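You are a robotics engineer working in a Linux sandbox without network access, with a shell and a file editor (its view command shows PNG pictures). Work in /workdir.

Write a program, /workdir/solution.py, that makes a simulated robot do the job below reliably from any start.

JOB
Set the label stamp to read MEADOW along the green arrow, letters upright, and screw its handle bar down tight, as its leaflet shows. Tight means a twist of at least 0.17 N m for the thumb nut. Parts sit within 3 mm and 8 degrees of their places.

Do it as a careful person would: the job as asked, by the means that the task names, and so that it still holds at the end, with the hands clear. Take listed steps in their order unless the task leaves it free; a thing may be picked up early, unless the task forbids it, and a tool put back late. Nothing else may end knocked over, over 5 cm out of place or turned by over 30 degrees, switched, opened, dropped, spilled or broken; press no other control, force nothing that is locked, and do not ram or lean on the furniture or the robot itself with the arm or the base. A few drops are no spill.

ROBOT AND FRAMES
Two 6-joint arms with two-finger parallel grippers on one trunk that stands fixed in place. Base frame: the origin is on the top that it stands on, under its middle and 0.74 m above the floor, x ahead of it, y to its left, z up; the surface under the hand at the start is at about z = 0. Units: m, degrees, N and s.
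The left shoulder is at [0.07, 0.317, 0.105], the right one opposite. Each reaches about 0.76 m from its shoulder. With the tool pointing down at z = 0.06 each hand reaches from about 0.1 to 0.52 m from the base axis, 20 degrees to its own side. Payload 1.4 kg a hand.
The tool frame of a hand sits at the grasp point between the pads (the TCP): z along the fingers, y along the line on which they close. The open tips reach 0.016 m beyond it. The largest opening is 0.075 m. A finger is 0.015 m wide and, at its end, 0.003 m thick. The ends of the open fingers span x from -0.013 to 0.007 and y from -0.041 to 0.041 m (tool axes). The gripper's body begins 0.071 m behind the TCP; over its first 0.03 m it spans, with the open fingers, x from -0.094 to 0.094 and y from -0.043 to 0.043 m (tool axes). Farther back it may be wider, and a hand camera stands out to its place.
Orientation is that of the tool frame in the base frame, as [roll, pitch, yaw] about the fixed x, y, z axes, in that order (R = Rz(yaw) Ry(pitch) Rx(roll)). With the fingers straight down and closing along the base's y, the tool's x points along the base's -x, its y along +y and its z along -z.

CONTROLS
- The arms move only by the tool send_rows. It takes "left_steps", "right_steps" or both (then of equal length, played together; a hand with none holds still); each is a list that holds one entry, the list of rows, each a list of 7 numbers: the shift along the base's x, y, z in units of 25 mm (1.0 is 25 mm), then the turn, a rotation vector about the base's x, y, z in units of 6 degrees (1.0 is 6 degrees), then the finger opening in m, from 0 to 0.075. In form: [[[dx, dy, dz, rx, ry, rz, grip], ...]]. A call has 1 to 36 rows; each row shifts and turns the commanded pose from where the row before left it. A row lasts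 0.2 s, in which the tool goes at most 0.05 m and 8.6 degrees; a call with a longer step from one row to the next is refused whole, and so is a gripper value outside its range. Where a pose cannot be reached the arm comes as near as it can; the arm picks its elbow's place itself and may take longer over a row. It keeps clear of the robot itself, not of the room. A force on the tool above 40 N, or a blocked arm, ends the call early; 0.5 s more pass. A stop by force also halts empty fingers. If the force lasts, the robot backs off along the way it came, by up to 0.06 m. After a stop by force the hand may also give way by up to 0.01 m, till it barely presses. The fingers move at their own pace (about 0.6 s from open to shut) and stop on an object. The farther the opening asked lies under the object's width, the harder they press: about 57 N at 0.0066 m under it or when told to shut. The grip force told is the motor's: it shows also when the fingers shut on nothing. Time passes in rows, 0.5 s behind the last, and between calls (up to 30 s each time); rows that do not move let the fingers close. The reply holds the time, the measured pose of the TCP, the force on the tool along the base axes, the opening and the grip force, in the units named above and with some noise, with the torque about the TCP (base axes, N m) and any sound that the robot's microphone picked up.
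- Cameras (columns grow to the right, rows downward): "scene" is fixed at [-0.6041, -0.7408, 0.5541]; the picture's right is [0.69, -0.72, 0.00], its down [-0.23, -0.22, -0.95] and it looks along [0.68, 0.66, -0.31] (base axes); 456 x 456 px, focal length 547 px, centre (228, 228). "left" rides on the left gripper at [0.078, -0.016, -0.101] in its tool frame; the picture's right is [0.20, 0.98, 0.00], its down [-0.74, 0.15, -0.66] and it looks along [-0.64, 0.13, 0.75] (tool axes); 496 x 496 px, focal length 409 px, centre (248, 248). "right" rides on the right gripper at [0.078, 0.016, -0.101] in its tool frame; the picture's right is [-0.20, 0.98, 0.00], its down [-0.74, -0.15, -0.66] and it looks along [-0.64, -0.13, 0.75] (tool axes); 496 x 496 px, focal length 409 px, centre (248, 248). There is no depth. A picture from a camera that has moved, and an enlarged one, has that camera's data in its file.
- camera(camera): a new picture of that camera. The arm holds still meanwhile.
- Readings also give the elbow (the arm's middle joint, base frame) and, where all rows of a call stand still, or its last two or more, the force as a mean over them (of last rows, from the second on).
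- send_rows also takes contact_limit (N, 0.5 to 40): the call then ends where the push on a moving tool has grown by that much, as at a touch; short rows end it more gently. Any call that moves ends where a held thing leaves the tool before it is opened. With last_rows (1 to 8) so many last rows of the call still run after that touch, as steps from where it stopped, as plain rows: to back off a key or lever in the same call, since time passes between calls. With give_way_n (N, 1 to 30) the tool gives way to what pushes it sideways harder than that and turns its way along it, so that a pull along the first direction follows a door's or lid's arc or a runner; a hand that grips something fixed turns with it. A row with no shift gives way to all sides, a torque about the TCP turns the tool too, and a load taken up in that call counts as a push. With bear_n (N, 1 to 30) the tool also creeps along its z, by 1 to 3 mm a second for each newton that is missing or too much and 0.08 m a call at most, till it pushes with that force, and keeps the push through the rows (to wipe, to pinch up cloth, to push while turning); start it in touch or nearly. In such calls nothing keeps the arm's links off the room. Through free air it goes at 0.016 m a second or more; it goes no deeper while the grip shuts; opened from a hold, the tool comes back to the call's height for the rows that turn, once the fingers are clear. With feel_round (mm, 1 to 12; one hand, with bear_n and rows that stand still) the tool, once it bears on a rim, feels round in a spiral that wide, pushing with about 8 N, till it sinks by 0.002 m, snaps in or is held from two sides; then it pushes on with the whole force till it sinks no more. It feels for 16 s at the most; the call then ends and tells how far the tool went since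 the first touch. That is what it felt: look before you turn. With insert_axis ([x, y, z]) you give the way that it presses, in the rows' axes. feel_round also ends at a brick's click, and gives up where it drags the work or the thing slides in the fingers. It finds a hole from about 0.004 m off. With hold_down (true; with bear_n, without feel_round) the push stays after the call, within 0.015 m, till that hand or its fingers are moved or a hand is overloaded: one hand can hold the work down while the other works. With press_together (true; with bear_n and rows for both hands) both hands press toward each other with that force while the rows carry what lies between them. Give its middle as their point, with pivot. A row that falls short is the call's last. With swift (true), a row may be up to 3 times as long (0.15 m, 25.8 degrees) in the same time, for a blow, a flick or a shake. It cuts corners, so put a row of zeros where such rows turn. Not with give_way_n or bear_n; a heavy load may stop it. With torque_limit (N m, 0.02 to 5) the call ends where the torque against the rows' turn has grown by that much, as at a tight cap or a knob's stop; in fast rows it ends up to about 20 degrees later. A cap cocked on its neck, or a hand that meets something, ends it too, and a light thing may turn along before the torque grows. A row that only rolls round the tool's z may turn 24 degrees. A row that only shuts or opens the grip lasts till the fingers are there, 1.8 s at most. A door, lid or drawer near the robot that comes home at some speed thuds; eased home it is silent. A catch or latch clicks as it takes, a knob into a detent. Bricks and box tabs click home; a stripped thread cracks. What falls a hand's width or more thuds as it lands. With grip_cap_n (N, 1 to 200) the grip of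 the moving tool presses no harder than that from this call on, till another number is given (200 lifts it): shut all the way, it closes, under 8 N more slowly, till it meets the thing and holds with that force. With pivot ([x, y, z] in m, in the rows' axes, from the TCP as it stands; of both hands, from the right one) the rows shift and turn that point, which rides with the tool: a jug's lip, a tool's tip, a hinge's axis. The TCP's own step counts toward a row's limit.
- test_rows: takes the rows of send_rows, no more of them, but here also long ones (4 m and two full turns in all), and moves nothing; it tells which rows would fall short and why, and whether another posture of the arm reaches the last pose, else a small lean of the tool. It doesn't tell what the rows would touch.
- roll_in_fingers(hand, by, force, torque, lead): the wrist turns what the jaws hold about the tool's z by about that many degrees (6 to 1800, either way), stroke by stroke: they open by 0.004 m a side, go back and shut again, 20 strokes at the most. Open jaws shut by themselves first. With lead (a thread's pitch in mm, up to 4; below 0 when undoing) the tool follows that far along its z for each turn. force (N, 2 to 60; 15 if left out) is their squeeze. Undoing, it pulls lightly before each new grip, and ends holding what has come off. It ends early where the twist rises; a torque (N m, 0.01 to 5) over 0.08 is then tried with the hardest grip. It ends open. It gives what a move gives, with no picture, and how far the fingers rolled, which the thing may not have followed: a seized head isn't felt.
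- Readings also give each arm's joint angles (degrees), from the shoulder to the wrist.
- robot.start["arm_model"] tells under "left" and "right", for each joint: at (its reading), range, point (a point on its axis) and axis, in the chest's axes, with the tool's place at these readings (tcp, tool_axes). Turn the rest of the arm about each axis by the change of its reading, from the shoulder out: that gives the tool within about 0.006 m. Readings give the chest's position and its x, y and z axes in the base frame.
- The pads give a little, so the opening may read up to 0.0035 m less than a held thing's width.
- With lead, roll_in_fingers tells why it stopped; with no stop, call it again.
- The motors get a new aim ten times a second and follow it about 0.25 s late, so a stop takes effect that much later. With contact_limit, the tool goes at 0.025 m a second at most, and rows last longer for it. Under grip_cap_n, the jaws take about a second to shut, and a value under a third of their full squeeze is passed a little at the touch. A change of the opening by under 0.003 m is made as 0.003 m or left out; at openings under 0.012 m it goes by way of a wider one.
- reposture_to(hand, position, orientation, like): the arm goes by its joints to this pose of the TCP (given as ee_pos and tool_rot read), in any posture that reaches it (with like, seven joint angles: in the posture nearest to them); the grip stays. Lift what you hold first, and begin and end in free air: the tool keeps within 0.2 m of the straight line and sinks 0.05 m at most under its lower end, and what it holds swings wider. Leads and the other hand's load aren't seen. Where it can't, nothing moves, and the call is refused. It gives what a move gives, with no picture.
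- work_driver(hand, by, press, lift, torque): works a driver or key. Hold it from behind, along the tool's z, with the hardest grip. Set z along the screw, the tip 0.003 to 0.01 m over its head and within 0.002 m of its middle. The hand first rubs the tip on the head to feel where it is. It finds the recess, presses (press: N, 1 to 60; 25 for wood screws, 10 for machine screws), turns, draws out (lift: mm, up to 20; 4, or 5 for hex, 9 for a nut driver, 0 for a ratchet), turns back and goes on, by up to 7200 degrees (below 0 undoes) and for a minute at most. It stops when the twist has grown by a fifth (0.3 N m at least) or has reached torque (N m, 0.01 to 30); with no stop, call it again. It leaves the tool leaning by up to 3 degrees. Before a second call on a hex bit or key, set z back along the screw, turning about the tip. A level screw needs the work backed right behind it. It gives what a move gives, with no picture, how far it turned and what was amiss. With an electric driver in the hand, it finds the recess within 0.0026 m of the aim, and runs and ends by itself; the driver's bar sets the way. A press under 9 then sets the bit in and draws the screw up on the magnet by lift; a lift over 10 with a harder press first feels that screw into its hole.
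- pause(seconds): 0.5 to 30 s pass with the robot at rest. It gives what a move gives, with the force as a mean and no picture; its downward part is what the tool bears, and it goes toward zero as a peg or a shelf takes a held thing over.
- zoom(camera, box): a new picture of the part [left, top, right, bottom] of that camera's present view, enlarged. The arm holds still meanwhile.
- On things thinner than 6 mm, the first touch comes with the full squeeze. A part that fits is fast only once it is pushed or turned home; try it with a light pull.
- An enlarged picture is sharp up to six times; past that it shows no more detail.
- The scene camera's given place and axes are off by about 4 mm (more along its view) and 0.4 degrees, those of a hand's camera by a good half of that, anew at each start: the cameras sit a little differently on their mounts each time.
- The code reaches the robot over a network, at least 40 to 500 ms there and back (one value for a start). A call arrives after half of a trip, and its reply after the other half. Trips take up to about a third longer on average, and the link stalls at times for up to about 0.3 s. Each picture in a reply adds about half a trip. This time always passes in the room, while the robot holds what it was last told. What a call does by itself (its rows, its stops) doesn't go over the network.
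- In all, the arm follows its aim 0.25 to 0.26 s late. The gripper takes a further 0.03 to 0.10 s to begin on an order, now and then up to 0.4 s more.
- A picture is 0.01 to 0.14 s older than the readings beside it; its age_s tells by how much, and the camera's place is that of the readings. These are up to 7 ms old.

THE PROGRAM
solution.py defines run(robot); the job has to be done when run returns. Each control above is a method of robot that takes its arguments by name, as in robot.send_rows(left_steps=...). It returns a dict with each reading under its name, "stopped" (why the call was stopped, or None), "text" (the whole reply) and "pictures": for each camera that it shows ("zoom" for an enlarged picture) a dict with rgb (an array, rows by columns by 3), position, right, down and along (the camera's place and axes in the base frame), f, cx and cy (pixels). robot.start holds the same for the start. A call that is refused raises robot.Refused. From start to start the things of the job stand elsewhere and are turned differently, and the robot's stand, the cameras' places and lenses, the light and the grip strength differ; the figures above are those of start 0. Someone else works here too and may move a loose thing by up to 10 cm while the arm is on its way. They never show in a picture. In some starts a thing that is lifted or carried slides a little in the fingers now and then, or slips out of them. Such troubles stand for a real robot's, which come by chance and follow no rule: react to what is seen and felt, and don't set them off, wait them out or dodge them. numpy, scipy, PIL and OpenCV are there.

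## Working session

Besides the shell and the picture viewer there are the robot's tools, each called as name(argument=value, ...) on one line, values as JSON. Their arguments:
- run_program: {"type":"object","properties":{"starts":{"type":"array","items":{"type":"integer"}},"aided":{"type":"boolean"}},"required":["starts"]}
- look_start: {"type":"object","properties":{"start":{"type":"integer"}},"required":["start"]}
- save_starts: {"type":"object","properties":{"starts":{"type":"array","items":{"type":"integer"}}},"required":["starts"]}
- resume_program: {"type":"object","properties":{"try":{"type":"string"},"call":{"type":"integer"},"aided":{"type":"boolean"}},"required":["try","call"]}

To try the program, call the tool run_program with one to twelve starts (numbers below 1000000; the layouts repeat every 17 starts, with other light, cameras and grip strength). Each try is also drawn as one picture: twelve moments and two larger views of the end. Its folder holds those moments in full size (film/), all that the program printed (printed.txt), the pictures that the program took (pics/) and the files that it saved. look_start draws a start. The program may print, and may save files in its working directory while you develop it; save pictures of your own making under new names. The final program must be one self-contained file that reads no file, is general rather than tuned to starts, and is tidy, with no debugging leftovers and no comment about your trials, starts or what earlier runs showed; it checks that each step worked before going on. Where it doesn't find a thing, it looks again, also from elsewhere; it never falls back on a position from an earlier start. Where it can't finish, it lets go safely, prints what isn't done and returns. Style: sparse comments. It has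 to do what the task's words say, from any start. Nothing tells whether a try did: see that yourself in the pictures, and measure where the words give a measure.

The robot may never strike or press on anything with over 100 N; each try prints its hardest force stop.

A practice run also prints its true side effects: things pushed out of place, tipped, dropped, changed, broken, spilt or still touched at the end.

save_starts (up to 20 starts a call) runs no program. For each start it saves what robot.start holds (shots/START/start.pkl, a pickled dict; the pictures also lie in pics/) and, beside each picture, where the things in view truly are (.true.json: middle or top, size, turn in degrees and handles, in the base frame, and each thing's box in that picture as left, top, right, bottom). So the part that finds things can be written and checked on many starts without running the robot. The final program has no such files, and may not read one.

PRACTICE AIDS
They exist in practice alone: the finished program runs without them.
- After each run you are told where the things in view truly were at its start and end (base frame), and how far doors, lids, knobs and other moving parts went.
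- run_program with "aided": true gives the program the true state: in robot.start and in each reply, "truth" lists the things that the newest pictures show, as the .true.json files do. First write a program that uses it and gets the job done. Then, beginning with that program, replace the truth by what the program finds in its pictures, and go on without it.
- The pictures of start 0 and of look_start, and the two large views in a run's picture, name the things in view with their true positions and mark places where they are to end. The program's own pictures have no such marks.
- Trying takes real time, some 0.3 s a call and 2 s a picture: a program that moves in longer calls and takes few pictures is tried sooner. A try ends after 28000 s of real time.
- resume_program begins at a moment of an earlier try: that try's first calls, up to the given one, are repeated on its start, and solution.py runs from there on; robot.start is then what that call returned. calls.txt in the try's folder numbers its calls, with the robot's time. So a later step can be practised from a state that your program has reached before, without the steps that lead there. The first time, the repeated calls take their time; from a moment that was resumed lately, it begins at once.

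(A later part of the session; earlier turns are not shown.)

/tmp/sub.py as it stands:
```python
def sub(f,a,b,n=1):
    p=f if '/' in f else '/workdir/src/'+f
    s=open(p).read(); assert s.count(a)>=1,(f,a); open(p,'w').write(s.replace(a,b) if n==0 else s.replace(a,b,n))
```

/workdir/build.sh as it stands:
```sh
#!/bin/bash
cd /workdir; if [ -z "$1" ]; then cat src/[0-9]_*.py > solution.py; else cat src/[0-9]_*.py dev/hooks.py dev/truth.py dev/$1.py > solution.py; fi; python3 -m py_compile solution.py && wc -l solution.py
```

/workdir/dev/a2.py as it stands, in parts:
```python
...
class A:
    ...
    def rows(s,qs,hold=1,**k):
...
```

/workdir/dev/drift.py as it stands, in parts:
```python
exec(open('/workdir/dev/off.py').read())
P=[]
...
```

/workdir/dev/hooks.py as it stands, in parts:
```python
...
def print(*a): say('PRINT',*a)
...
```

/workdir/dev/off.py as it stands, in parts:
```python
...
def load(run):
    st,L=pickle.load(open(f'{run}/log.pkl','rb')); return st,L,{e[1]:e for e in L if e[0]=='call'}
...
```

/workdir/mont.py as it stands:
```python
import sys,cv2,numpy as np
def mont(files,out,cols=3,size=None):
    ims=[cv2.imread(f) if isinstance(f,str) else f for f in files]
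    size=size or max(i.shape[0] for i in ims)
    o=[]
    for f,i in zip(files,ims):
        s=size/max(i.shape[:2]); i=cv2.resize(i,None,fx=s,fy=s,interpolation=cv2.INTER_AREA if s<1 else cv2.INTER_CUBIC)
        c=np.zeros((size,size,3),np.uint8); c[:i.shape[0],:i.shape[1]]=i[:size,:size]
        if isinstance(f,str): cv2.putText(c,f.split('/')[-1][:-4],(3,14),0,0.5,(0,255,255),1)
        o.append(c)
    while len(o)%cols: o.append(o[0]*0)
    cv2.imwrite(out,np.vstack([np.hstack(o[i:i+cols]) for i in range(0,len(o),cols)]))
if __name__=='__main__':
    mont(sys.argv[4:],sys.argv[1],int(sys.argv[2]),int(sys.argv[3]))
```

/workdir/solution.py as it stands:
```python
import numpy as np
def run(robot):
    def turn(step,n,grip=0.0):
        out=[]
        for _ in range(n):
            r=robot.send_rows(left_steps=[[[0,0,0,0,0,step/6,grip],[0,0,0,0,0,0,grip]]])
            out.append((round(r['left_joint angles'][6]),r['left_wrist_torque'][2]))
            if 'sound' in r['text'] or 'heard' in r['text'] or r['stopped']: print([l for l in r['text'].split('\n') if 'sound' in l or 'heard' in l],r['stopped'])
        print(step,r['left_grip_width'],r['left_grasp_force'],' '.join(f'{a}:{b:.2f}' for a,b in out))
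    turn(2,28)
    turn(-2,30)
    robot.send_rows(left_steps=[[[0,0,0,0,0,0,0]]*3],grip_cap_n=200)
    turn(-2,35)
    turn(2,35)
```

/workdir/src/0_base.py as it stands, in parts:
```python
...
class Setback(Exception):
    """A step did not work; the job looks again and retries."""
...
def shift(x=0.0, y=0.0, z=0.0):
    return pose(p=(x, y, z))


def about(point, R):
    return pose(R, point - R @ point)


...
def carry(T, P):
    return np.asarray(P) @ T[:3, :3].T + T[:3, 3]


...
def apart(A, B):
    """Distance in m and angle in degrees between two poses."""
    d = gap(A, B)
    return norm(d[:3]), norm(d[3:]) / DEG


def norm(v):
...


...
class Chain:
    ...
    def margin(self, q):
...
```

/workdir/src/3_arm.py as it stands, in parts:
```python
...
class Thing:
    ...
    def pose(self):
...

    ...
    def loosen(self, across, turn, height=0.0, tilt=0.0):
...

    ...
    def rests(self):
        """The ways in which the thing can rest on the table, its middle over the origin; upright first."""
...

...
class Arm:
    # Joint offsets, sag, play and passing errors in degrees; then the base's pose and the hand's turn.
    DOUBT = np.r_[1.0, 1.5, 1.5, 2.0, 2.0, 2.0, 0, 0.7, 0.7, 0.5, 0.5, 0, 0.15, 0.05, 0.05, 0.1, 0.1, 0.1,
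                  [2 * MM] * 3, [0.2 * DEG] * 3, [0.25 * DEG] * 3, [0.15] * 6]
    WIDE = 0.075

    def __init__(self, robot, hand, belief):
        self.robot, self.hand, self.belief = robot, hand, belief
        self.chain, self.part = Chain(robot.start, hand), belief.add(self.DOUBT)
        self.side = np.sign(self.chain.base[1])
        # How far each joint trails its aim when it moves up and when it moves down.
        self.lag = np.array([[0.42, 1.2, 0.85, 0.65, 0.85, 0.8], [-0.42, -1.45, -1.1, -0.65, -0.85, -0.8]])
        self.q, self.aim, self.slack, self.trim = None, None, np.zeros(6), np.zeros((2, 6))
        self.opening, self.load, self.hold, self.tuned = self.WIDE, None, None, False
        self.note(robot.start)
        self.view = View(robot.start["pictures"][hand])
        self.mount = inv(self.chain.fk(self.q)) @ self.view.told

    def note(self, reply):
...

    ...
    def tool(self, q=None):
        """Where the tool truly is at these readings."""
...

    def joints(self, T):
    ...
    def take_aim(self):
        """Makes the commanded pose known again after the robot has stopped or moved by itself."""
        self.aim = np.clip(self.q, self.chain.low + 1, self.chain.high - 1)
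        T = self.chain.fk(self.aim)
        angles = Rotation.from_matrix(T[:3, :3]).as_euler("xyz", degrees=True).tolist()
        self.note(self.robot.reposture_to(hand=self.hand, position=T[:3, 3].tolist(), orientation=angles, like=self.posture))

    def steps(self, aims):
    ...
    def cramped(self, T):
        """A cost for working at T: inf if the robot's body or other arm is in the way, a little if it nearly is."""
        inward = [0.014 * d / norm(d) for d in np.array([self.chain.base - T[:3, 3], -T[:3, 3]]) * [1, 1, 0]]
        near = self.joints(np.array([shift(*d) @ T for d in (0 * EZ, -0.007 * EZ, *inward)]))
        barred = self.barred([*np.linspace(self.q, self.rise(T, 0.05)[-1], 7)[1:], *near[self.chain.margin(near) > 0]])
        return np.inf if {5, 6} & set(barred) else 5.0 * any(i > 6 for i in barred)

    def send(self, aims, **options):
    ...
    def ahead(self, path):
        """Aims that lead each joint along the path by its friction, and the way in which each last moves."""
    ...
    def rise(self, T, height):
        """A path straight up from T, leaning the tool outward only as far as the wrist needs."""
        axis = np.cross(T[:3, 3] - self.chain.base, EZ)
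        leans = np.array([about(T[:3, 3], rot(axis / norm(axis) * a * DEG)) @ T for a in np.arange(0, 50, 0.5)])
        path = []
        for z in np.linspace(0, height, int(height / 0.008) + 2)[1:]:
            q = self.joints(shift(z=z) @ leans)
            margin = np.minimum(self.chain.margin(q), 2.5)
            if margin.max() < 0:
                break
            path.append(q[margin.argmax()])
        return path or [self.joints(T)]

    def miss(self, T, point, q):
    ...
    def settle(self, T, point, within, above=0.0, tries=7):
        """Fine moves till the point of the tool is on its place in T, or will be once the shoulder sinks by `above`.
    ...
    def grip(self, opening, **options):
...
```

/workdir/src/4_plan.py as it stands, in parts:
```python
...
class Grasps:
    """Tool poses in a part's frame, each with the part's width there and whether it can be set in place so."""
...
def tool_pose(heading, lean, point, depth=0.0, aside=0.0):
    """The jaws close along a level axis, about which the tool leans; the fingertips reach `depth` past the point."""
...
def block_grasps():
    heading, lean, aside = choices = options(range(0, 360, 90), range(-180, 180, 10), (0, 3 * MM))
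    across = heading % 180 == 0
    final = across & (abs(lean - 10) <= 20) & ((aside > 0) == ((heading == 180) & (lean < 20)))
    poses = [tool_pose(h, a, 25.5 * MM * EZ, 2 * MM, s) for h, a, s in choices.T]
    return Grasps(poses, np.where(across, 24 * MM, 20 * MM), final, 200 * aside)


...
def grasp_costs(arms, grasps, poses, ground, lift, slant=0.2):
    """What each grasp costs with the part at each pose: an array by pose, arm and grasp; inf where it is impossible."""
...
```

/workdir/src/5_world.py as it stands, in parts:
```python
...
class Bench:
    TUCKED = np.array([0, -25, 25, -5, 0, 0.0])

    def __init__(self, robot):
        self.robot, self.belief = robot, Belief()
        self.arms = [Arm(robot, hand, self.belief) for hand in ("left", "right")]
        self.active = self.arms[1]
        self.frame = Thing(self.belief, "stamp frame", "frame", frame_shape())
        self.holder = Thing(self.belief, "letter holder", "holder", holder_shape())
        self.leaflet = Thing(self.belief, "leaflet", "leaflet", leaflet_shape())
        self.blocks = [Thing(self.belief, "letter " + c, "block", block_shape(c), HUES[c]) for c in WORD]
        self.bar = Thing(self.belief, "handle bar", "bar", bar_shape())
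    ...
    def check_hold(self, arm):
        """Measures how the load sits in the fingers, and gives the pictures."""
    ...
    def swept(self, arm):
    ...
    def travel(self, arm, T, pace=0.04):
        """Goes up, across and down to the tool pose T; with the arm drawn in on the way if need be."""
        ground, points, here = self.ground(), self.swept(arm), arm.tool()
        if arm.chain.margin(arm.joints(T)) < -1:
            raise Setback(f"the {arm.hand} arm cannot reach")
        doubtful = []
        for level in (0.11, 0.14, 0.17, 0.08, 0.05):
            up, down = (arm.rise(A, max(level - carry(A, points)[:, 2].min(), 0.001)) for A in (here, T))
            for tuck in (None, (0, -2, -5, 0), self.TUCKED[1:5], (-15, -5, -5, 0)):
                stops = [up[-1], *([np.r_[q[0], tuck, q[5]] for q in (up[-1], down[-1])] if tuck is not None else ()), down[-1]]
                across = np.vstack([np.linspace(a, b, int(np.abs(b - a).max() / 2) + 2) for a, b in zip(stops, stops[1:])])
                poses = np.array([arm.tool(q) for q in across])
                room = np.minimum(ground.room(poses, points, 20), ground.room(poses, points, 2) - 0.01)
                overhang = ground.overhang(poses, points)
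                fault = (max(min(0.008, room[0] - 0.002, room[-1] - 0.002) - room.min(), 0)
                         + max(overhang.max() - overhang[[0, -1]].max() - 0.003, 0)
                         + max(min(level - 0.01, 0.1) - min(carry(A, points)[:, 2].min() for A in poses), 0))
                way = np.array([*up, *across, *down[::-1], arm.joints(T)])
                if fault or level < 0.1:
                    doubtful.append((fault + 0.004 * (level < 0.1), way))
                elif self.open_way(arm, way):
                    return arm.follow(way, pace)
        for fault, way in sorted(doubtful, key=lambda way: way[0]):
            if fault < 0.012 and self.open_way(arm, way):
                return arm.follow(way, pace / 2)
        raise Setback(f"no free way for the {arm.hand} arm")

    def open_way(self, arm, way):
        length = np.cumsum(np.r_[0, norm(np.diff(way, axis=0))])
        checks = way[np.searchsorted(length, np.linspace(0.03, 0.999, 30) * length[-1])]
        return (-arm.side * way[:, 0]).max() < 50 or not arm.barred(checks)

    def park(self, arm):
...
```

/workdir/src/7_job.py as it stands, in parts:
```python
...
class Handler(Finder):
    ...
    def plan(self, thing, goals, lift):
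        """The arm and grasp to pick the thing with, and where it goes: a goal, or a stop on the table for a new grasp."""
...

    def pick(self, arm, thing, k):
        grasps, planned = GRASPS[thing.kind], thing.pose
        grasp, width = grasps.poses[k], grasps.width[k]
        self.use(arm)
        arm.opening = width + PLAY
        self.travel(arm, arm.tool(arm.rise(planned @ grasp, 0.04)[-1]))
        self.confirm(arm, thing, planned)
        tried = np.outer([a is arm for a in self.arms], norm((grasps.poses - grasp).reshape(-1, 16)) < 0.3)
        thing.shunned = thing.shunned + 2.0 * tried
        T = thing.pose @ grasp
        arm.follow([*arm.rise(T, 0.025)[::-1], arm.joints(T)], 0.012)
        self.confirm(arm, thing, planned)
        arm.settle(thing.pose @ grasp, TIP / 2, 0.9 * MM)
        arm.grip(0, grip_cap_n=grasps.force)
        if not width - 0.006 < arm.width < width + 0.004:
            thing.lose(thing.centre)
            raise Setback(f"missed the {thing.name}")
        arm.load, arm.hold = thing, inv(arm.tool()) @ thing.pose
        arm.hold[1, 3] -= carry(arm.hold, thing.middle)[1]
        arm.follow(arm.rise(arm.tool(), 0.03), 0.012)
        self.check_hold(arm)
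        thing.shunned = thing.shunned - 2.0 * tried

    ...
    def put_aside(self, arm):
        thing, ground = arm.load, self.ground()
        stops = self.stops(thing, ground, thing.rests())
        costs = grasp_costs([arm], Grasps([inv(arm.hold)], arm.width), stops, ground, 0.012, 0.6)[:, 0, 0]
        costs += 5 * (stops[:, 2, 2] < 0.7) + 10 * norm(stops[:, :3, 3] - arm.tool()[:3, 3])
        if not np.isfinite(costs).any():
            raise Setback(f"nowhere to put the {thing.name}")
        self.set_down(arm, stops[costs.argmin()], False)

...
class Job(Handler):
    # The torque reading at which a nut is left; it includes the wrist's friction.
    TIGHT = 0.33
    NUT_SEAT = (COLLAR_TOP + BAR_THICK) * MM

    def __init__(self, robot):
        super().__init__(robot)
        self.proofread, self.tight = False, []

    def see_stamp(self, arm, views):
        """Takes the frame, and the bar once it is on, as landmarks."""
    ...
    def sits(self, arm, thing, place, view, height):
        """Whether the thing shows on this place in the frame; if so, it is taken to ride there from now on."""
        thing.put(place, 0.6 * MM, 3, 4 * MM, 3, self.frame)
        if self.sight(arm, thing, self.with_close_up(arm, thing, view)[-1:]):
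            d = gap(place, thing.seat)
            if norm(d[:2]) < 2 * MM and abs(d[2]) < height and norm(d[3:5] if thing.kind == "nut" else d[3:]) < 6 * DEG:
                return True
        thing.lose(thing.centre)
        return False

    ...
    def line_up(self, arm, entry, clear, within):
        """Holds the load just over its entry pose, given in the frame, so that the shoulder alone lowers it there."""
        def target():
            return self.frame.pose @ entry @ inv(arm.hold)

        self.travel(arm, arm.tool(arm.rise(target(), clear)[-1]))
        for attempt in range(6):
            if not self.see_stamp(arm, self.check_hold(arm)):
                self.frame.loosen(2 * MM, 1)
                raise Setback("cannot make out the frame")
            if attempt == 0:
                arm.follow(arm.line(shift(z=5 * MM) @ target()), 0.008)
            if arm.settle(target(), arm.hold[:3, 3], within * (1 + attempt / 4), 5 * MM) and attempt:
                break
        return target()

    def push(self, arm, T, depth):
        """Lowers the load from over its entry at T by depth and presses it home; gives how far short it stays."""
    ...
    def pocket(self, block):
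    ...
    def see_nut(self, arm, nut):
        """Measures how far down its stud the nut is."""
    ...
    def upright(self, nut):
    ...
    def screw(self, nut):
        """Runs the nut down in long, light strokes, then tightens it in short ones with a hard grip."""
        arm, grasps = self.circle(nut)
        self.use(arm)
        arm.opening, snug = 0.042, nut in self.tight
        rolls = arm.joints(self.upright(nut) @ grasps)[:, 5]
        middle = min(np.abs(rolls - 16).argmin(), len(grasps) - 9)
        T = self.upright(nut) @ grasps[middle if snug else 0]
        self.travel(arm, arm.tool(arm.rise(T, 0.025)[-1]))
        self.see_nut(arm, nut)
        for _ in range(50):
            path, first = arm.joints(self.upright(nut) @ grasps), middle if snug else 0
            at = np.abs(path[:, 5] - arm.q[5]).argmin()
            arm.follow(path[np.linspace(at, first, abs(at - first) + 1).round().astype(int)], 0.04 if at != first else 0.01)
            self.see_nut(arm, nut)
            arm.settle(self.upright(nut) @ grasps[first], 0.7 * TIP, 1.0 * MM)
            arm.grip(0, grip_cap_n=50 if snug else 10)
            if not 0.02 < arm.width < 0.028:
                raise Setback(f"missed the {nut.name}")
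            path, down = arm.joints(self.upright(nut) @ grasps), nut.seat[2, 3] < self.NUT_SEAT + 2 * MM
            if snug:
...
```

View /workdir/m1.png

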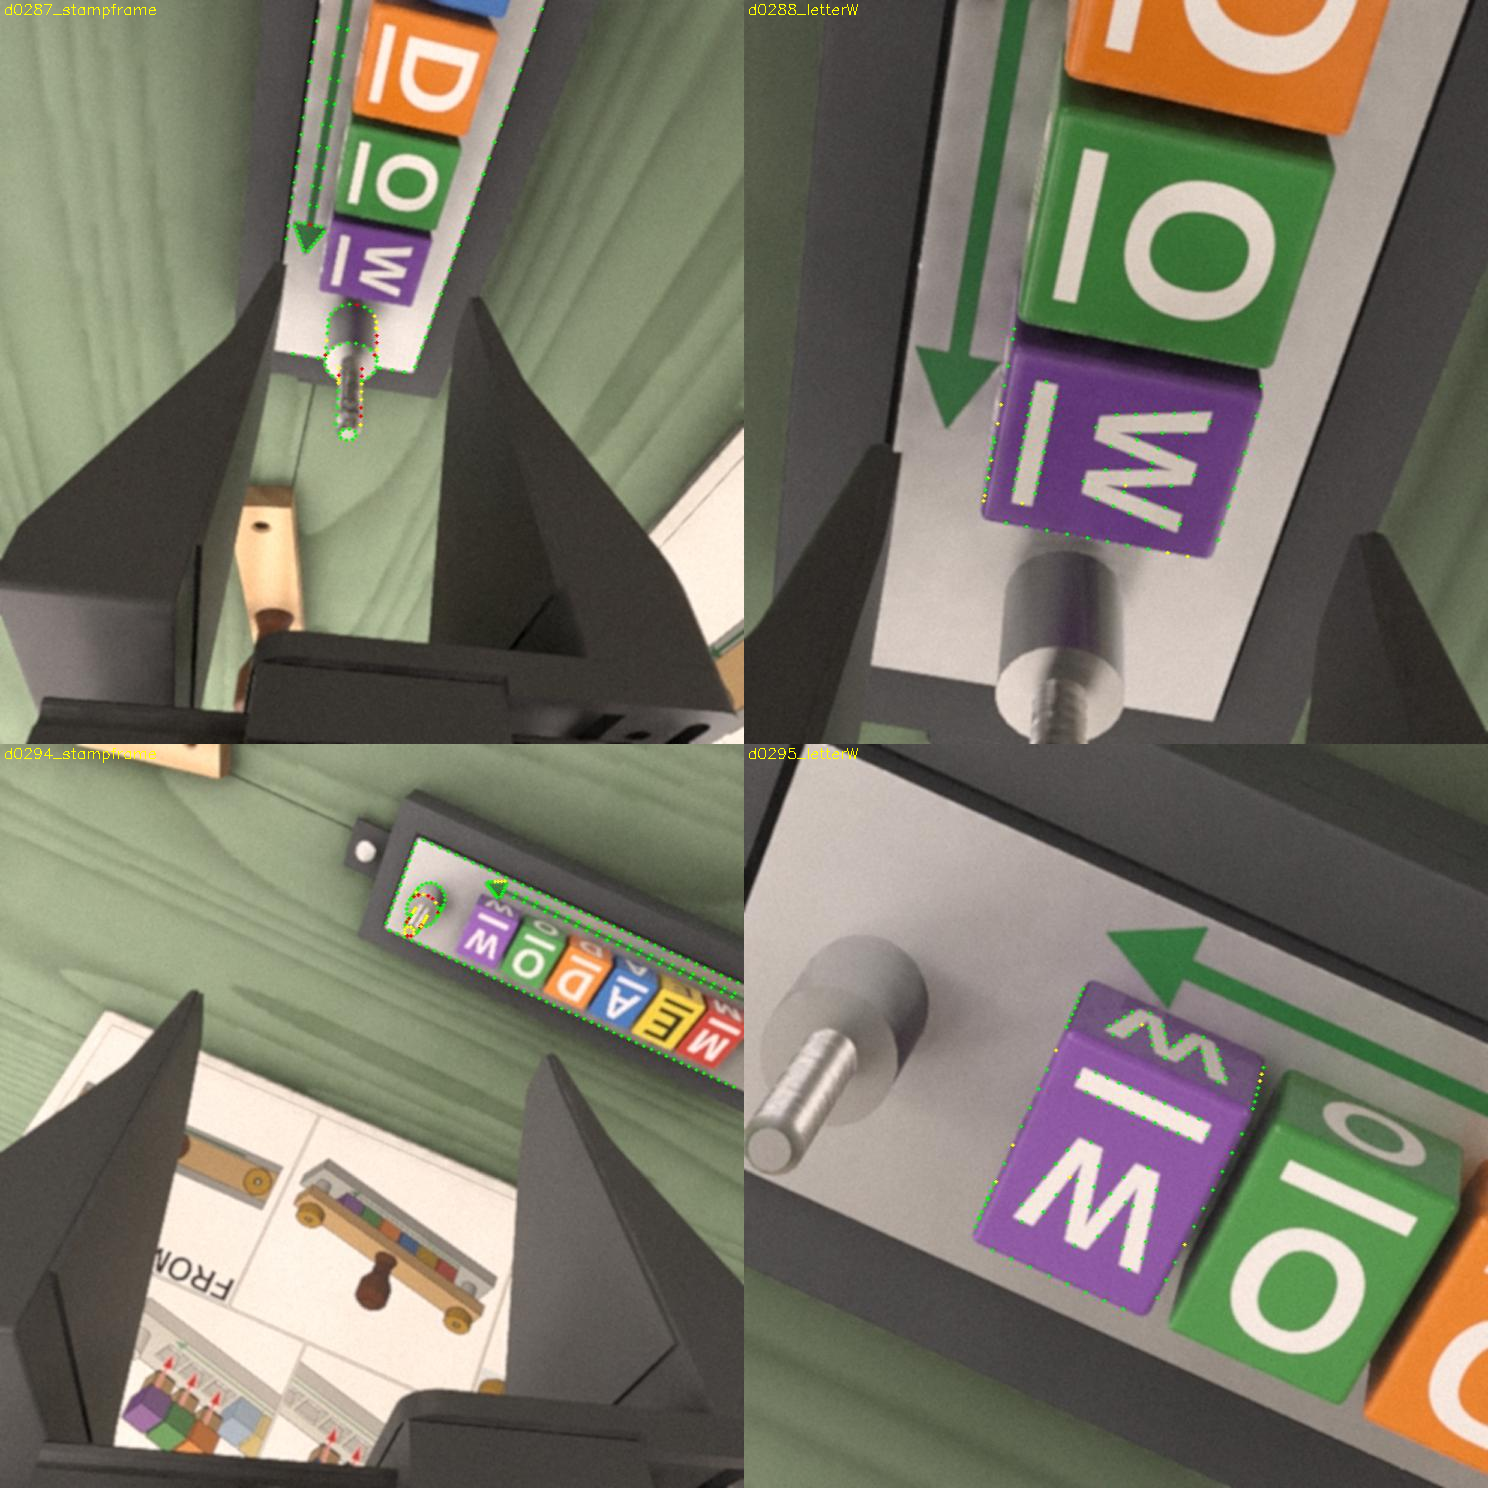

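```bash
cd /workdir; cp -r src /tmp/src_017; cat > /tmp/p1.py <<'E'
exec(open('/tmp/sub.py').read())
sub('3_arm.py','''    WIDE = 0.075
''','''    WIDE = 0.075
    TUCKED = np.array([0, -25, 25, -5, 0, 0.0])
''')
sub('5_world.py','''    TUCKED = np.array([0, -25, 25, -5, 0, 0.0])

''','')
sub('5_world.py','self.TUCKED','arm.TUCKED',0)
sub('6_find.py','self.TUCKED','arm.TUCKED',0)
sub('3_arm.py','''        """Makes the commanded pose known again after the robot has stopped or moved by itself."""
        self.aim = np.clip(self.q, self.chain.low + 1, self.chain.high - 1)
        T = self.chain.fk(self.aim)
        angles = Rotation.from_matrix(T[:3, :3]).as_euler("xyz", degrees=True).tolist()
        self.note(self.robot.reposture_to(hand=self.hand, position=T[:3, 3].tolist(), orientation=angles, like=self.posture))
''','''        """Makes the commanded pose known again: a stop resets it, and it creeps over many rows."""
        aim = np.clip(self.q, self.chain.low + 1, self.chain.high - 1)
        T = self.chain.fk(aim)
        angles = Rotation.from_matrix(T[:3, :3]).as_euler("xyz", degrees=True).tolist()
        try:
            self.note(self.robot.reposture_to(hand=self.hand, position=T[:3, 3].tolist(), orientation=angles,
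                                              like=self.posture))
            self.aim = aim
        except self.robot.Refused:
            self.aim = self.q if self.aim is None else self.aim
''')
sub('3_arm.py','''        """A cost for working at T: inf if the robot's body or other arm is in the way, a little if it nearly is."""
        inward = [0.014 * d / norm(d) for d in np.array([self.chain.base - T[:3, 3], -T[:3, 3]]) * [1, 1, 0]]
        near = self.joints(np.array([shift(*d) @ T for d in (0 * EZ, -0.007 * EZ, *inward)]))
        barred = self.barred([*np.linspace(self.q, self.rise(T, 0.05)[-1], 7)[1:], *near[self.chain.margin(near) > 0]])
        return np.inf if {5, 6} & set(barred) else 5.0 * any(i > 6 for i in barred)
''','''        """A cost for working at T: the more, the nearer the robot's body or other arm is; inf if it is in the way."""
        ways = [-EZ / 2, *(d / norm(d) for d in np.array([self.chain.base - T[:3, 3], -T[:3, 3]]) * [1, 1, 0])]
        down = [*self.rise(T, 0.05)[::-2], self.joints(T)]
        tucked = np.r_[down[0][0], self.TUCKED[1:5], down[0][5]]
        probes = [(0.0, q) for q in (*np.linspace(self.q, tucked, 5)[1:], *np.linspace(tucked, down[0], 4)[1:-1])]
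        probes += [(np.inf, q) for q in down]
        for cost, distance in ((np.inf, 0.005), (12.0, 0.010), (4.0, 0.016)):
            near = self.joints(np.array([shift(*distance * way) @ T for way in ways]))
            probes += [(cost, q) for q in near[self.chain.margin(near) > 0]]
        return max((probes[i][0] for i in self.barred([q for _, q in probes])), default=0.0)
''')
sub('3_arm.py','''        """A path straight up from T, leaning the tool outward only as far as the wrist needs."""
        axis = np.cross(T[:3, 3] - self.chain.base, EZ)
        leans = np.array([about(T[:3, 3], rot(axis / norm(axis) * a * DEG)) @ T for a in np.arange(0, 50, 0.5)])
        path = []
        for z in np.linspace(0, height, int(height / 0.008) + 2)[1:]:
            q = self.joints(shift(z=z) @ leans)
''','''        """A path up from T. It draws away from the arm's base if that is near, and leans out as far as the wrist needs."""
        out = (T[:3, 3] - self.chain.base) * [1, 1, 0]
        near, out = max(0.15 - norm(out), 0), out / norm(out)
        leans = np.array([about(T[:3, 3], rot(np.cross(out, EZ) * a * DEG)) @ T for a in np.arange(0, 50, 0.5)])
        path = []
        for z in np.linspace(0, height, int(height / 0.008) + 2)[1:]:
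            q = self.joints(shift(*z * EZ + out * np.clip(0.6 * z - 0.004, 0, near)) @ leans)
''')
sub('4_plan.py','''range(-180, 180, 10), (0, 3 * MM))
    across = heading % 180 == 0
    final = across & (abs(lean - 10) <= 20) & ((aside > 0) == ((heading == 180) & (lean < 20)))
    poses = [tool_pose(h, a, 25.5 * MM * EZ, 2 * MM, s) for h, a, s in choices.T]
    return Grasps(poses, np.where(across, 24 * MM, 20 * MM), final, 200 * aside)
''','''range(-180, 180, 10), (-5, 0, 3))
    across = heading % 180 == 0
    final = across & (abs(lean - 10) <= 20) & (aside == 3 * ((heading == 180) & (lean < 20)))
    poses = [tool_pose(h, a, 25.5 * MM * EZ, (s < 0) * -2 * MM + 2 * MM, s * MM) for h, a, s in choices.T]
    return Grasps(poses, np.where(across, 24 * MM, 20 * MM), final, aside ** 2 / 12)
'''.replace('(s < 0) * -2 * MM + 2 * MM','2 * MM * (s >= 0)'))
sub('5_world.py','''        checks = way[np.searchsorted(length, np.linspace(0.03, 0.999, 30) * length[-1])]
        return (-arm.side * way[:, 0]).max() < 50 or not arm.barred(checks)
''','''        checks = way[np.searchsorted(length, np.linspace(0.03, 0.999, 30) * length[-1])]
        return not arm.barred(np.clip(arm.ahead(checks)[0], arm.chain.low + 0.3, arm.chain.high - 0.3))
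''')
sub('5_world.py','''        ground, points, here = self.ground(), self.swept(arm), arm.tool()
''','''        arm.take_aim()
        ground, points, here = self.ground(), self.swept(arm), arm.tool()
''')
sub('7_job.py','norm(d[:2]) < 2 * MM and abs(d[2]) < height and norm(d[3:5] if thing.kind == "nut" else d[3:]) < 6 * DEG:',
 'norm(d[:2]) < 2 * MM and -8 * MM < d[2] < height and norm(d[3:5 if thing.kind == "nut" else 6]) < 6 * DEG:')
sub('7_job.py','''            self.see_nut(arm, nut)
            arm.settle(self.upright(nut) @ grasps[first], 0.7 * TIP, 1.0 * MM)
            arm.grip(0, grip_cap_n=50 if snug else 10)
''','''            arm.take_aim()
            self.see_nut(arm, nut)
            self.close_on(arm, self.upright(nut) @ grasps[first], 200 if snug else 10)
''')
sub('7_job.py','''        arm.settle(thing.pose @ grasp, TIP / 2, 0.9 * MM)
        arm.grip(0, grip_cap_n=grasps.force)
''','''        self.close_on(arm, thing.pose @ grasp, grasps.force)
''')
sub('7_job.py','''    def pick(self, arm, thing, k):
''','''    def close_on(self, arm, T, force):
        arm.settle(T, 0.6 * TIP, 0.9 * MM)
        if norm(arm.miss(T, 0.6 * TIP, arm.q)[:3]) > 5 * MM:
            raise Setback(f"the {arm.hand} hand does not get to its place")
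        arm.grip(0, grip_cap_n=force)

    def pick(self, arm, thing, k):
''')
sub('7_job.py','TIGHT = 0.33','TIGHT = 0.36')
sub('7_job.py','''        self.travel(arm, arm.tool(arm.rise(target(), clear)[-1]))
        for attempt in range(6):
            if not self.see_stamp(arm, self.check_hold(arm)):
                self.frame.loosen(2 * MM, 1)
                raise Setback("cannot make out the frame")
''','''        self.travel(arm, arm.tool(arm.rise(target(), clear)[-1]))
        for attempt in range(6):
            if not self.see_stamp(arm, self.check_hold(arm)):
                self.frame.loosen(2 * MM, 1)
                raise Setback("cannot make out the frame")
            distance, angle = apart(inv(arm.hold), arm.grasp)
            if distance > 8 * MM or angle > 12:
                raise Setback(f"the {arm.load.name} has slid in the fingers")
''')
sub('7_job.py','''                break
        return target()
''','''                break
        if norm(arm.miss(target(), arm.hold[:3, 3], arm.q)[:2]) > 3.5 * MM:
            raise Setback(f"cannot line the {arm.load.name} up")
        return target()
''')
sub('7_job.py','''        arm.load, arm.hold = thing, inv(arm.tool()) @ thing.pose
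''','''        arm.load, arm.grasp, arm.hold = thing, grasp, inv(arm.tool()) @ thing.pose
''')
sub('3_arm.py','self.opening, self.load, self.hold, self.tuned = self.WIDE, None, None, False','self.opening, self.load, self.grasp, self.hold, self.tuned = self.WIDE, None, None, None, False')
sub('7_job.py','''        thing, ground = arm.load, self.ground()
        stops = self.stops(thing, ground, thing.rests())
        costs = grasp_costs([arm], Grasps([inv(arm.hold)], arm.width), stops, ground, 0.012, 0.6)[:, 0, 0]
        costs += 5 * (stops[:, 2, 2] < 0.7) + 10 * norm(stops[:, :3, 3] - arm.tool()[:3, 3])
''','''        """Sets the load down on a free spot: flat if the hand can, else as it hangs."""
        thing, ground = arm.load, self.ground()
        hanging = ry(-10) @ DOWN @ arm.hold[:3, :3]
        hanging = pose(hanging, -hanging @ thing.middle)
        stops = self.stops(thing, ground, [*thing.rests(), shift(z=-carry(hanging, thing.points)[:, 2].min()) @ hanging])
        lifted = shift(z=4 * MM) @ stops
        costs = grasp_costs([arm], Grasps([inv(arm.hold)], arm.width), lifted, ground, 0.012, 0.6)[:, 0, 0]
        costs += 5 * (stops[:, 2, 2] < 0.7) + 30 * (np.abs(stops[:, 2, :3]).max(1) < 0.995)
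        costs += 10 * norm(stops[:, :3, 3] - arm.tool()[:3, 3])
''')
E
python3 /tmp/p1.py; grep -n "arm.rise(T\|costs.argmin" src/7_job.py
```

```text
83:        arm.follow([*arm.rise(T, 0.025)[::-1], arm.joints(T)], 0.012)
112:        arm.follow([*arm.rise(T, 0.02)[::-1], *arm.line(shift(z=-3 * MM) @ T, T)], 0.006, press=True)
129:        self.set_down(arm, stops[costs.argmin()], False)
310:        self.travel(arm, arm.tool(arm.rise(T, 0.025)[-1]))
```

```bash
cd /workdir; ./build.sh x6; python3 - <<'E'
exec(open('dev/off.py').read())
st,L,C=load('runs/017_start25')
class R:
    start=pickle.load(open('shots/8/start.pkl','rb'))
    class Refused(Exception): pass
    def test_rows(s,**k): return {'text':'every row is in reach'}
    def reposture_to(s,**k): raise s.Refused()
job=Job(R()); a=job.arms[0]
job.frame.put(pose(rz(-90),[.302,.01,.028]),1e-3,1); job.holder.put(pose(rz(-90),[.287,.255,0]),1e-3,1)
D=job.blocks[3]; D.put(pose(rz(-30),[.146,.286,0]),1e-3,1)
job.use=lambda arm:None; job.bare=lambda p:np.ones(len(p),bool)
t=time.time(); r=job.plan(D,job.frame.pose@job.pocket(D)[None],.025); print(r[1:],time.time()-t)
T=D.pose@GRASPS['block'].poses[r[1]]; print(T,np.round(a.rise(T,.1)))
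a.load,a.hold=D,inv(GRASPS['block'].poses[r[1]]); a.width=.023
job.set_down=lambda arm,X,s:print(X)
job.put_aside(a)
a.hold=pose(ry(40))@a.hold; job.put_aside(a)
E
```

```text
1897 solution.py
(np.int64(208), None, array([[ 0.87,  0.5 ,  0.  ,  0.23],
       [-0.5 ,  0.87,  0.  ,  0.14],
       [ 0.  ,  0.  ,  1.  ,  0.  ],
       [ 0.  ,  0.  ,  0.  ,  1.  ]])) 1.1744260787963867
[[-0.49 -0.87 -0.09  0.15]
 [-0.85  0.5  -0.15  0.29]
 [ 0.17  0.   -0.98  0.04]
 [ 0.    0.    0.    1.  ]] [[ 22. -27.  55. -20.  -6.  37.]
 [ 21. -26.  53. -19.  -6.  38.]
 [ 20. -26.  51. -18.  -6.  39.]
 [ 19. -25.  49. -16.  -6.  40.]
 [ 19. -25.  47. -15.  -7.  41.]
 [ 18. -24.  45. -14.  -7.  42.]
 [ 17. -23.  43. -12.  -7.  42.]
 [ 16. -22.  40. -11.  -7.  43.]
 [ 16. -21.  38. -10.  -7.  44.]
 [ 15. -20.  36.  -8.  -7.  44.]
 [ 15. -19.  33.  -7.  -7.  45.]
 [ 14. -18.  31.  -5.  -7.  46.]
 [ 14. -18.  29.  -5.  -8.  46.]]
[[-1.   -0.    0.    0.39]
 [ 0.   -1.    0.    0.31]
 [ 0.    0.    1.    0.  ]
 [ 0.    0.    0.    1.  ]]
[[-0.5   0.87  0.    0.39]
 [-0.87 -0.5   0.    0.31]
 [ 0.    0.    1.    0.  ]
 [ 0.    0.    0.    1.  ]]
```

run_program(starts=[35,36,37,40,41,42,43,44,45,47,49,50], aided=true)

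```text
start 35: the simulator could not run this start; take another

start 36: the simulator could not run this start; take another

start 37: the program ran to its end; ended at 1616 s after 800 calls; force stops 0; side effects: none; picture: runs/020_start37/film.png
truly, at the start (base frame, m): letter block middle [0.222, 0.006, 0.017], turned -42.0 degrees; letter block middle [0.426, -0.045, 0.017], turned 150.0 degrees; letter block middle [0.435, 0.194, 0.017], turned -25.0 degrees; letter block middle [0.504, 0.286, 0.017], turned -177.0 degrees; letter block middle [0.207, 0.236, 0.017], turned -161.0 degrees; letter block middle [0.382, 0.4, 0.017], turned 54.0 degrees; handle bar middle [0.162, -0.215, 0.032], turned 89.0 degrees; thumb nut middle [0.446, 0.04, 0.007], turned -173.0 degrees; thumb nut middle [0.425, -0.117, 0.007], turned 15.0 degrees; letter holder middle [0.337, 0.205, 0.009], turned -90.0 degrees; stamp frame middle [0.352, -0.04, 0.044], turned -90.0 degrees; stamp leaflet middle [0.591, 0.013, 0.133], turned -93.0 degrees
truly, at the end (base frame, m): letter block middle [0.352, 0.016, 0.028], turned -90.0 degrees; letter block middle [0.352, -0.007, 0.028], turned -90.0 degrees; letter block middle [0.352, -0.028, 0.028], turned -90.0 degrees; letter block middle [0.352, -0.051, 0.028], turned -90.0 degrees; letter block middle [0.352, -0.094, 0.028], turned -90.0 degrees; handle bar middle [0.352, -0.04, 0.077], turned 89.0 degrees; thumb nut middle [0.353, 0.045, 0.064], turned -70.0 degrees; thumb nut middle [0.352, -0.125, 0.064], turned -12.0 degrees; toy lantern middle [0.242, -0.611, 0.049], turned -90.0 degrees; toadstool stem middle [0.242, -0.653, 0.033], turned -90.0 degrees; letter holder middle [0.337, 0.205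, 0.009], turned -90.0 degrees; toadstool stem middle [0.242, -0.695, 0.033], turned -90.0 degrees; toadstool cap middle [0.332, -0.64, 0.01], turned -90.0 degrees; peg holder middle [0.242, -0.695, 0.01], turned -90.0 degrees; chimney pot middle [0.242, -0.737, 0.027], turned -90.0 degrees; moss tin middle [0.157, 0.765, 0.01], turned -70.0 degrees
calls 800 pics 224 real 2961s
[410 679s] PRINT Setback: the right arm stopped in row 6 (right hand): the held thing left the tool; the commanded pose is now the measured one
[800 1616s] PRINT Done: the stamp reads MEADOW and both thumb nuts are tight.

start 40: the simulator could not run this start; take another

start 41: the program ran to its end; ended at 1463 s after 728 calls; force stops 0; side effects: none; picture: runs/020_start41/film.png
truly, at the start (base frame, m): letter block middle [0.445, -0.011, 0.017], turned 63.0 degrees; letter block middle [0.276, -0.081, 0.017], turned -127.0 degrees; letter block middle [0.366, 0.279, 0.017], turned 11.0 degrees; letter block middle [0.203, 0.071, 0.017], turned 158.0 degrees; letter block middle [0.163, -0.069, 0.017], turned 23.0 degrees; handle bar middle [0.196, -0.2, 0.032], turned -19.0 degrees; thumb nut middle [0.432, -0.184, 0.007], turned -36.0 degrees; thumb nut middle [0.366, -0.358, 0.007], turned -108.0 degrees; letter holder middle [0.337, 0.155, 0.009], turned -90.0 degrees; stamp frame middle [0.352, -0.09, 0.044], turned -90.0 degrees; stamp leaflet middle [0.608, -0.058, 0.133], turned -80.0 degrees; toy lantern middle [0.242, -0.661, 0.049], turned -90.0 degrees; plant feed carton middle [0.392, 0.715, 0.01], turned -82.0 degrees; coir tablet middle [0.317, 0.72, 0.01], turned -90.0 degrees
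truly, at the end (base frame, m): letter block middle [0.352, -0.034, 0.028], turned -90.0 degrees; letter block middle [0.352, -0.056, 0.028], turned -90.0 degrees; letter block middle [0.352, -0.078, 0.028], turned -90.0 degrees; letter block middle [0.352, -0.1, 0.028], turned -90.0 degrees; letter block middle [0.352, -0.123, 0.028], turned -90.0 degrees; letter block middle [0.351, -0.144, 0.028], turned -90.0 degrees; handle bar middle [0.352, -0.09, 0.077], turned -91.0 degrees; thumb nut middle [0.353, -0.005, 0.064], turned -56.0 degrees; thumb nut middle [0.352, -0.175, 0.064], turned -118.0 degrees; toy lantern middle [0.242, -0.661, 0.049], turned -90.0 degrees; letter holder middle [0.337, 0.155, 0.009], turned -90.0 degrees; toadstool stem middle [0.242, -0.703, 0.033], turned -90.0 degrees; moss tin middle [0.157, 0.715, 0.01], turned -70.0 degrees; toadstool cap middle [0.332, -0.69, 0.01], turned -90.0 degrees; peg holder middle [0.242, -0.745, 0.01], turned -90.0 degrees; stamp frame middle [0.352, -0.09, 0.044], turned -90.0 degrees
calls 728 pics 211 real 2874s
[728 1463s] PRINT Done: the stamp reads MEADOW and both thumb nuts are tight.

start 42: the simulator could not run this start; take another

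start 43: the program ran to its end; ended at 1942 s after 969 calls; force stops 0; side effects: none; picture: runs/020_start43/film.png
truly, at the start (base frame, m): letter block middle [0.39, 0.292, 0.017], turned 2.0 degrees; letter block middle [0.172, 0.006, 0.017], turned 19.0 degrees; letter block middle [0.256, 0.269, 0.017], turned 72.0 degrees; letter block middle [0.232, 0.084, 0.017], turned 14.0 degrees; letter block middle [0.323, 0.303, 0.017], turned 169.0 degrees; letter block middle [0.426, -0.082, 0.017], turned 163.0 degrees; handle bar middle [0.379, -0.48, 0.032], turned 143.0 degrees; thumb nut middle [0.274, 0.014, 0.007], turned 77.0 degrees; thumb nut middle [0.234, -0.255, 0.007], turned 152.0 degrees; letter holder middle [0.337, 0.155, 0.009], turned -90.0 degrees; stamp frame middle [0.352, -0.09, 0.044], turned -90.0 degrees; stamp leaflet middle [0.567, 0.002, 0.133], turned -88.0 degrees; toy lantern middle [0.242, -0.661, 0.049], turned -90.0 degrees; toadstool cap middle [0.332, -0.69, 0.01], turned -90.0 degrees; plant feed carton middle [0.392, 0.715, 0.01], turned -82.0 degrees; toadstool stem middle [0.242, -0.703, 0.033], turned -90.0 degrees
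truly, at the end (base frame, m): letter block middle [0.352, -0.123, 0.028], turned -90.0 degrees; letter block middle [0.352, -0.145, 0.028], turned -90.0 degrees; handle bar middle [0.352, -0.09, 0.077], turned 90.0 degrees; thumb nut middle [0.352, -0.175, 0.064], turned -139.0 degrees; thumb nut middle [0.353, -0.005, 0.064], turned 61.0 degrees; toy lantern middle [0.242, -0.661, 0.049], turned -90.0 degrees; letter holder middle [0.337, 0.155, 0.009], turned -90.0 degrees; toadstool stem middle [0.242, -0.703, 0.033], turned -90.0 degrees; moss tin middle [0.157, 0.715, 0.01], turned -70.0 degrees; charcoal carton middle [0.237, 0.715, 0.01], turned -96.0 degrees; toadstool cap middle [0.332, -0.69, 0.01], turned -90.0 degrees; toadstool stem middle [0.242, -0.745, 0.033], turned -90.0 degrees; stamp frame middle [0.352, -0.09, 0.044], turned -90.0 degrees; peg holder middle [0.242, -0.745, 0.01], turned -90.0 degrees; chimney pot middle [0.242, -0.787, 0.027], turned -90.0 degrees
calls 969 pics 288 real 3385s
[201 406s] PRINT Setback: cannot find the thumb nut 2
[521 928s] PRINT Setback: the letter W has slid in the fingers
[969 1942s] PRINT Done: the stamp reads MEADOW and both thumb nuts are tight.

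start 44: the program ran to its end; ended at 1588 s after 782 calls; force stops 0; side effects: none; picture: runs/020_start44/film.png
truly, at the start (base frame, m): letter block middle [0.469, 0.242, 0.017], turned -24.0 degrees; letter block middle [0.281, -0.007, 0.017], turned 39.0 degrees; letter block middle [0.469, -0.09, 0.017], turned -147.0 degrees; letter block middle [0.264, -0.093, 0.017], turned -79.0 degrees; letter block middle [0.162, 0.138, 0.017], turned -73.0 degrees; letter block middle [0.547, 0.24, 0.017], turned -11.0 degrees; handle bar middle [0.394, -0.308, 0.032], turned -15.0 degrees; thumb nut middle [0.145, -0.129, 0.007], turned 177.0 degrees; letter holder middle [0.337, 0.205, 0.009], turned -90.0 degrees; stamp frame middle [0.352, -0.04, 0.044], turned -90.0 degrees; stamp leaflet middle [0.612, -0.011, 0.133], turned -87.0 degrees; toadstool cap middle [0.332, -0.64, 0.01], turned -90.0 degrees; toadstool cap middle [0.377, -0.7, 0.01], turned -90.0 degrees; peg holder middle [0.242, -0.695, 0.01], turned -90.0 degrees
truly, at the end (base frame, m): letter block middle [0.352, 0.016, 0.028], turned -90.0 degrees; letter block middle [0.352, -0.006, 0.028], turned -90.0 degrees; letter block middle [0.352, -0.028, 0.028], turned -90.0 degrees; letter block middle [0.352, -0.05, 0.028], turned -90.0 degrees; letter block middle [0.352, -0.095, 0.028], turned -90.0 degrees; handle bar middle [0.352, -0.039, 0.077], turned -91.0 degrees; thumb nut middle [0.353, 0.045, 0.064], turned -86.0 degrees; thumb nut middle [0.352, -0.125, 0.064], turned 152.0 degrees; toy lantern middle [0.242, -0.611, 0.049], turned -90.0 degrees; toadstool stem middle [0.242, -0.653, 0.033], turned -90.0 degrees; letter holder middle [0.337, 0.205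, 0.009], turned -90.0 degrees; toadstool stem middle [0.242, -0.695, 0.033], turned -90.0 degrees; toadstool cap middle [0.332, -0.64, 0.01], turned -90.0 degrees; peg holder middle [0.242, -0.695, 0.01], turned -90.0 degrees; toadstool cap middle [0.377, -0.7, 0.01], turned -90.0 degrees; stamp frame middle [0.352, -0.04, 0.044], turned -90.0 degrees
calls 782 pics 215 real 2979s
[782 1588s] PRINT Done: the stamp reads MEADOW and both thumb nuts are tight.

start 45: the simulator could not run this start; take another

start 47: the simulator could not run this start; take another

start 49: the program ran to its end; ended at 1794 s after 792 calls; force stops 0; side effects: none; picture: runs/020_start49/film.png
truly, at the start (base frame, m): letter block middle [0.352, 0.276, 0.017], turned -43.0 degrees; letter block middle [0.523, 0.238, 0.017], turned 61.0 degrees; letter block middle [0.226, 0.281, 0.017], turned 55.0 degrees; letter block middle [0.534, 0.163, 0.017], turned -33.0 degrees; letter block middle [0.446, 0.027, 0.017], turned 133.0 degrees; letter block middle [0.304, -0.178, 0.017], turned -169.0 degrees; handle bar middle [0.305, -0.344, 0.032], turned 11.0 degrees; thumb nut middle [0.435, -0.185, 0.007], turned 21.0 degrees; thumb nut middle [0.406, -0.471, 0.007], turned -26.0 degrees; letter holder middle [0.337, 0.155, 0.009], turned -90.0 degrees; stamp frame middle [0.352, -0.09, 0.044], turned -90.0 degrees; stamp leaflet middle [0.64, -0.082, 0.133], turned -91.0 degrees; plant feed carton middle [0.392, 0.715, 0.01], turned -82.0 degrees; coir tablet middle [0.317, 0.72, 0.01], turned -90.0 degrees
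truly, at the end (base frame, m): letter block middle [0.352, -0.035, 0.028], turned -90.0 degrees; letter block middle [0.352, -0.057, 0.028], turned -90.0 degrees; letter block middle [0.352, -0.079, 0.028], turned -90.0 degrees; letter block middle [0.352, -0.101, 0.028], turned -90.0 degrees; letter block middle [0.352, -0.123, 0.028], turned -90.0 degrees; letter block middle [0.352, -0.145, 0.028], turned -90.0 degrees; handle bar middle [0.352, -0.09, 0.077], turned 90.0 degrees; thumb nut middle [0.351, -0.175, 0.064], turned -177.0 degrees; thumb nut middle [0.353, -0.005, 0.064], turned 28.0 degrees; toy lantern middle [0.242, -0.661, 0.049], turned -90.0 degrees; letter holder middle [0.337, 0.155, 0.009], turned -90.0 degrees; toadstool stem middle [0.242, -0.703, 0.033], turned -90.0 degrees; charcoal carton middle [0.237, 0.715, 0.01], turned -96.0 degrees; toadstool cap middle [0.332, -0.69, 0.01], turned -90.0 degrees; toadstool stem middle [0.242, -0.745, 0.033], turned -90.0 degrees; peg holder middle [0.242, -0.745, 0.01], turned -90.0 degrees
calls 792 pics 228 real 3093s
[135 271s] PRINT Setback: the letter E is not where it was
[792 1794s] PRINT Done: the stamp reads MEADOW and both thumb nuts are tight.

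start 50: the program ran to its end; ended at 1586 s after 751 calls; force stops 0; side effects: none; picture: runs/020_start50/film.png
truly, at the start (base frame, m): letter block middle [0.209, 0.34, 0.017], turned -81.0 degrees; letter block middle [0.441, 0.45, 0.017], turned 98.0 degrees; letter block middle [0.239, -0.017, 0.017], turned -38.0 degrees; letter block middle [0.227, 0.124, 0.017], turned 176.0 degrees; letter block middle [0.437, 0.265, 0.017], turned -37.0 degrees; letter block middle [0.178, 0.021, 0.017], turned -36.0 degrees; handle bar middle [0.312, -0.315, 0.032], turned -27.0 degrees; thumb nut middle [0.162, -0.157, 0.007], turned -23.0 degrees; thumb nut middle [0.428, -0.012, 0.007], turned 152.0 degrees; letter holder middle [0.337, 0.305, 0.009], turned -90.0 degrees; stamp leaflet middle [0.602, 0.158, 0.133], turned -79.0 degrees; stamp frame middle [0.352, 0.06, 0.044], turned -90.0 degrees; toy lantern middle [0.242, -0.511, 0.049], turned -90.0 degrees; toadstool cap middle [0.332, -0.54, 0.01], turned -90.0 degrees; toadstool stem middle [0.242, -0.553, 0.033], turned -90.0 degrees; toadstool stem middle [0.242, -0.595, 0.033], turned -90.0 degrees
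truly, at the end (base frame, m): letter block middle [0.352, 0.115, 0.028], turned -90.0 degrees; letter block middle [0.353, 0.093, 0.028], turned -90.0 degrees; letter block middle [0.352, 0.07, 0.028], turned -90.0 degrees; letter block middle [0.352, 0.048, 0.028], turned -90.0 degrees; handle bar middle [0.352, 0.059, 0.077], turned -91.0 degrees; thumb nut middle [0.351, -0.025, 0.064], turned 53.0 degrees; thumb nut middle [0.353, 0.145, 0.064], turned -77.0 degrees; toy lantern middle [0.242, -0.511, 0.049], turned -90.0 degrees; toadstool stem middle [0.242, -0.553, 0.033], turned -90.0 degrees; toadstool stem middle [0.242, -0.595, 0.033], turned -90.0 degrees; letter holder middle [0.337, 0.305, 0.009], turned -90.0 degrees; peg holder middle [0.242, -0.595, 0.01], turned -90.0 degrees; toadstool cap middle [0.332, -0.54, 0.01], turned -90.0 degrees; chimney pot middle [0.242, -0.637, 0.027], turned -90.0 degrees; toadstool stem middle [0.242, -0.679, 0.033], turned -90.0 degrees; toadstool cap middle [0.337, -0.665, 0.01], turned -90.0 degrees
calls 751 pics 208 real 2920s
[751 1585s] PRINT Done: the stamp reads MEADOW and both thumb nuts are tight.
```

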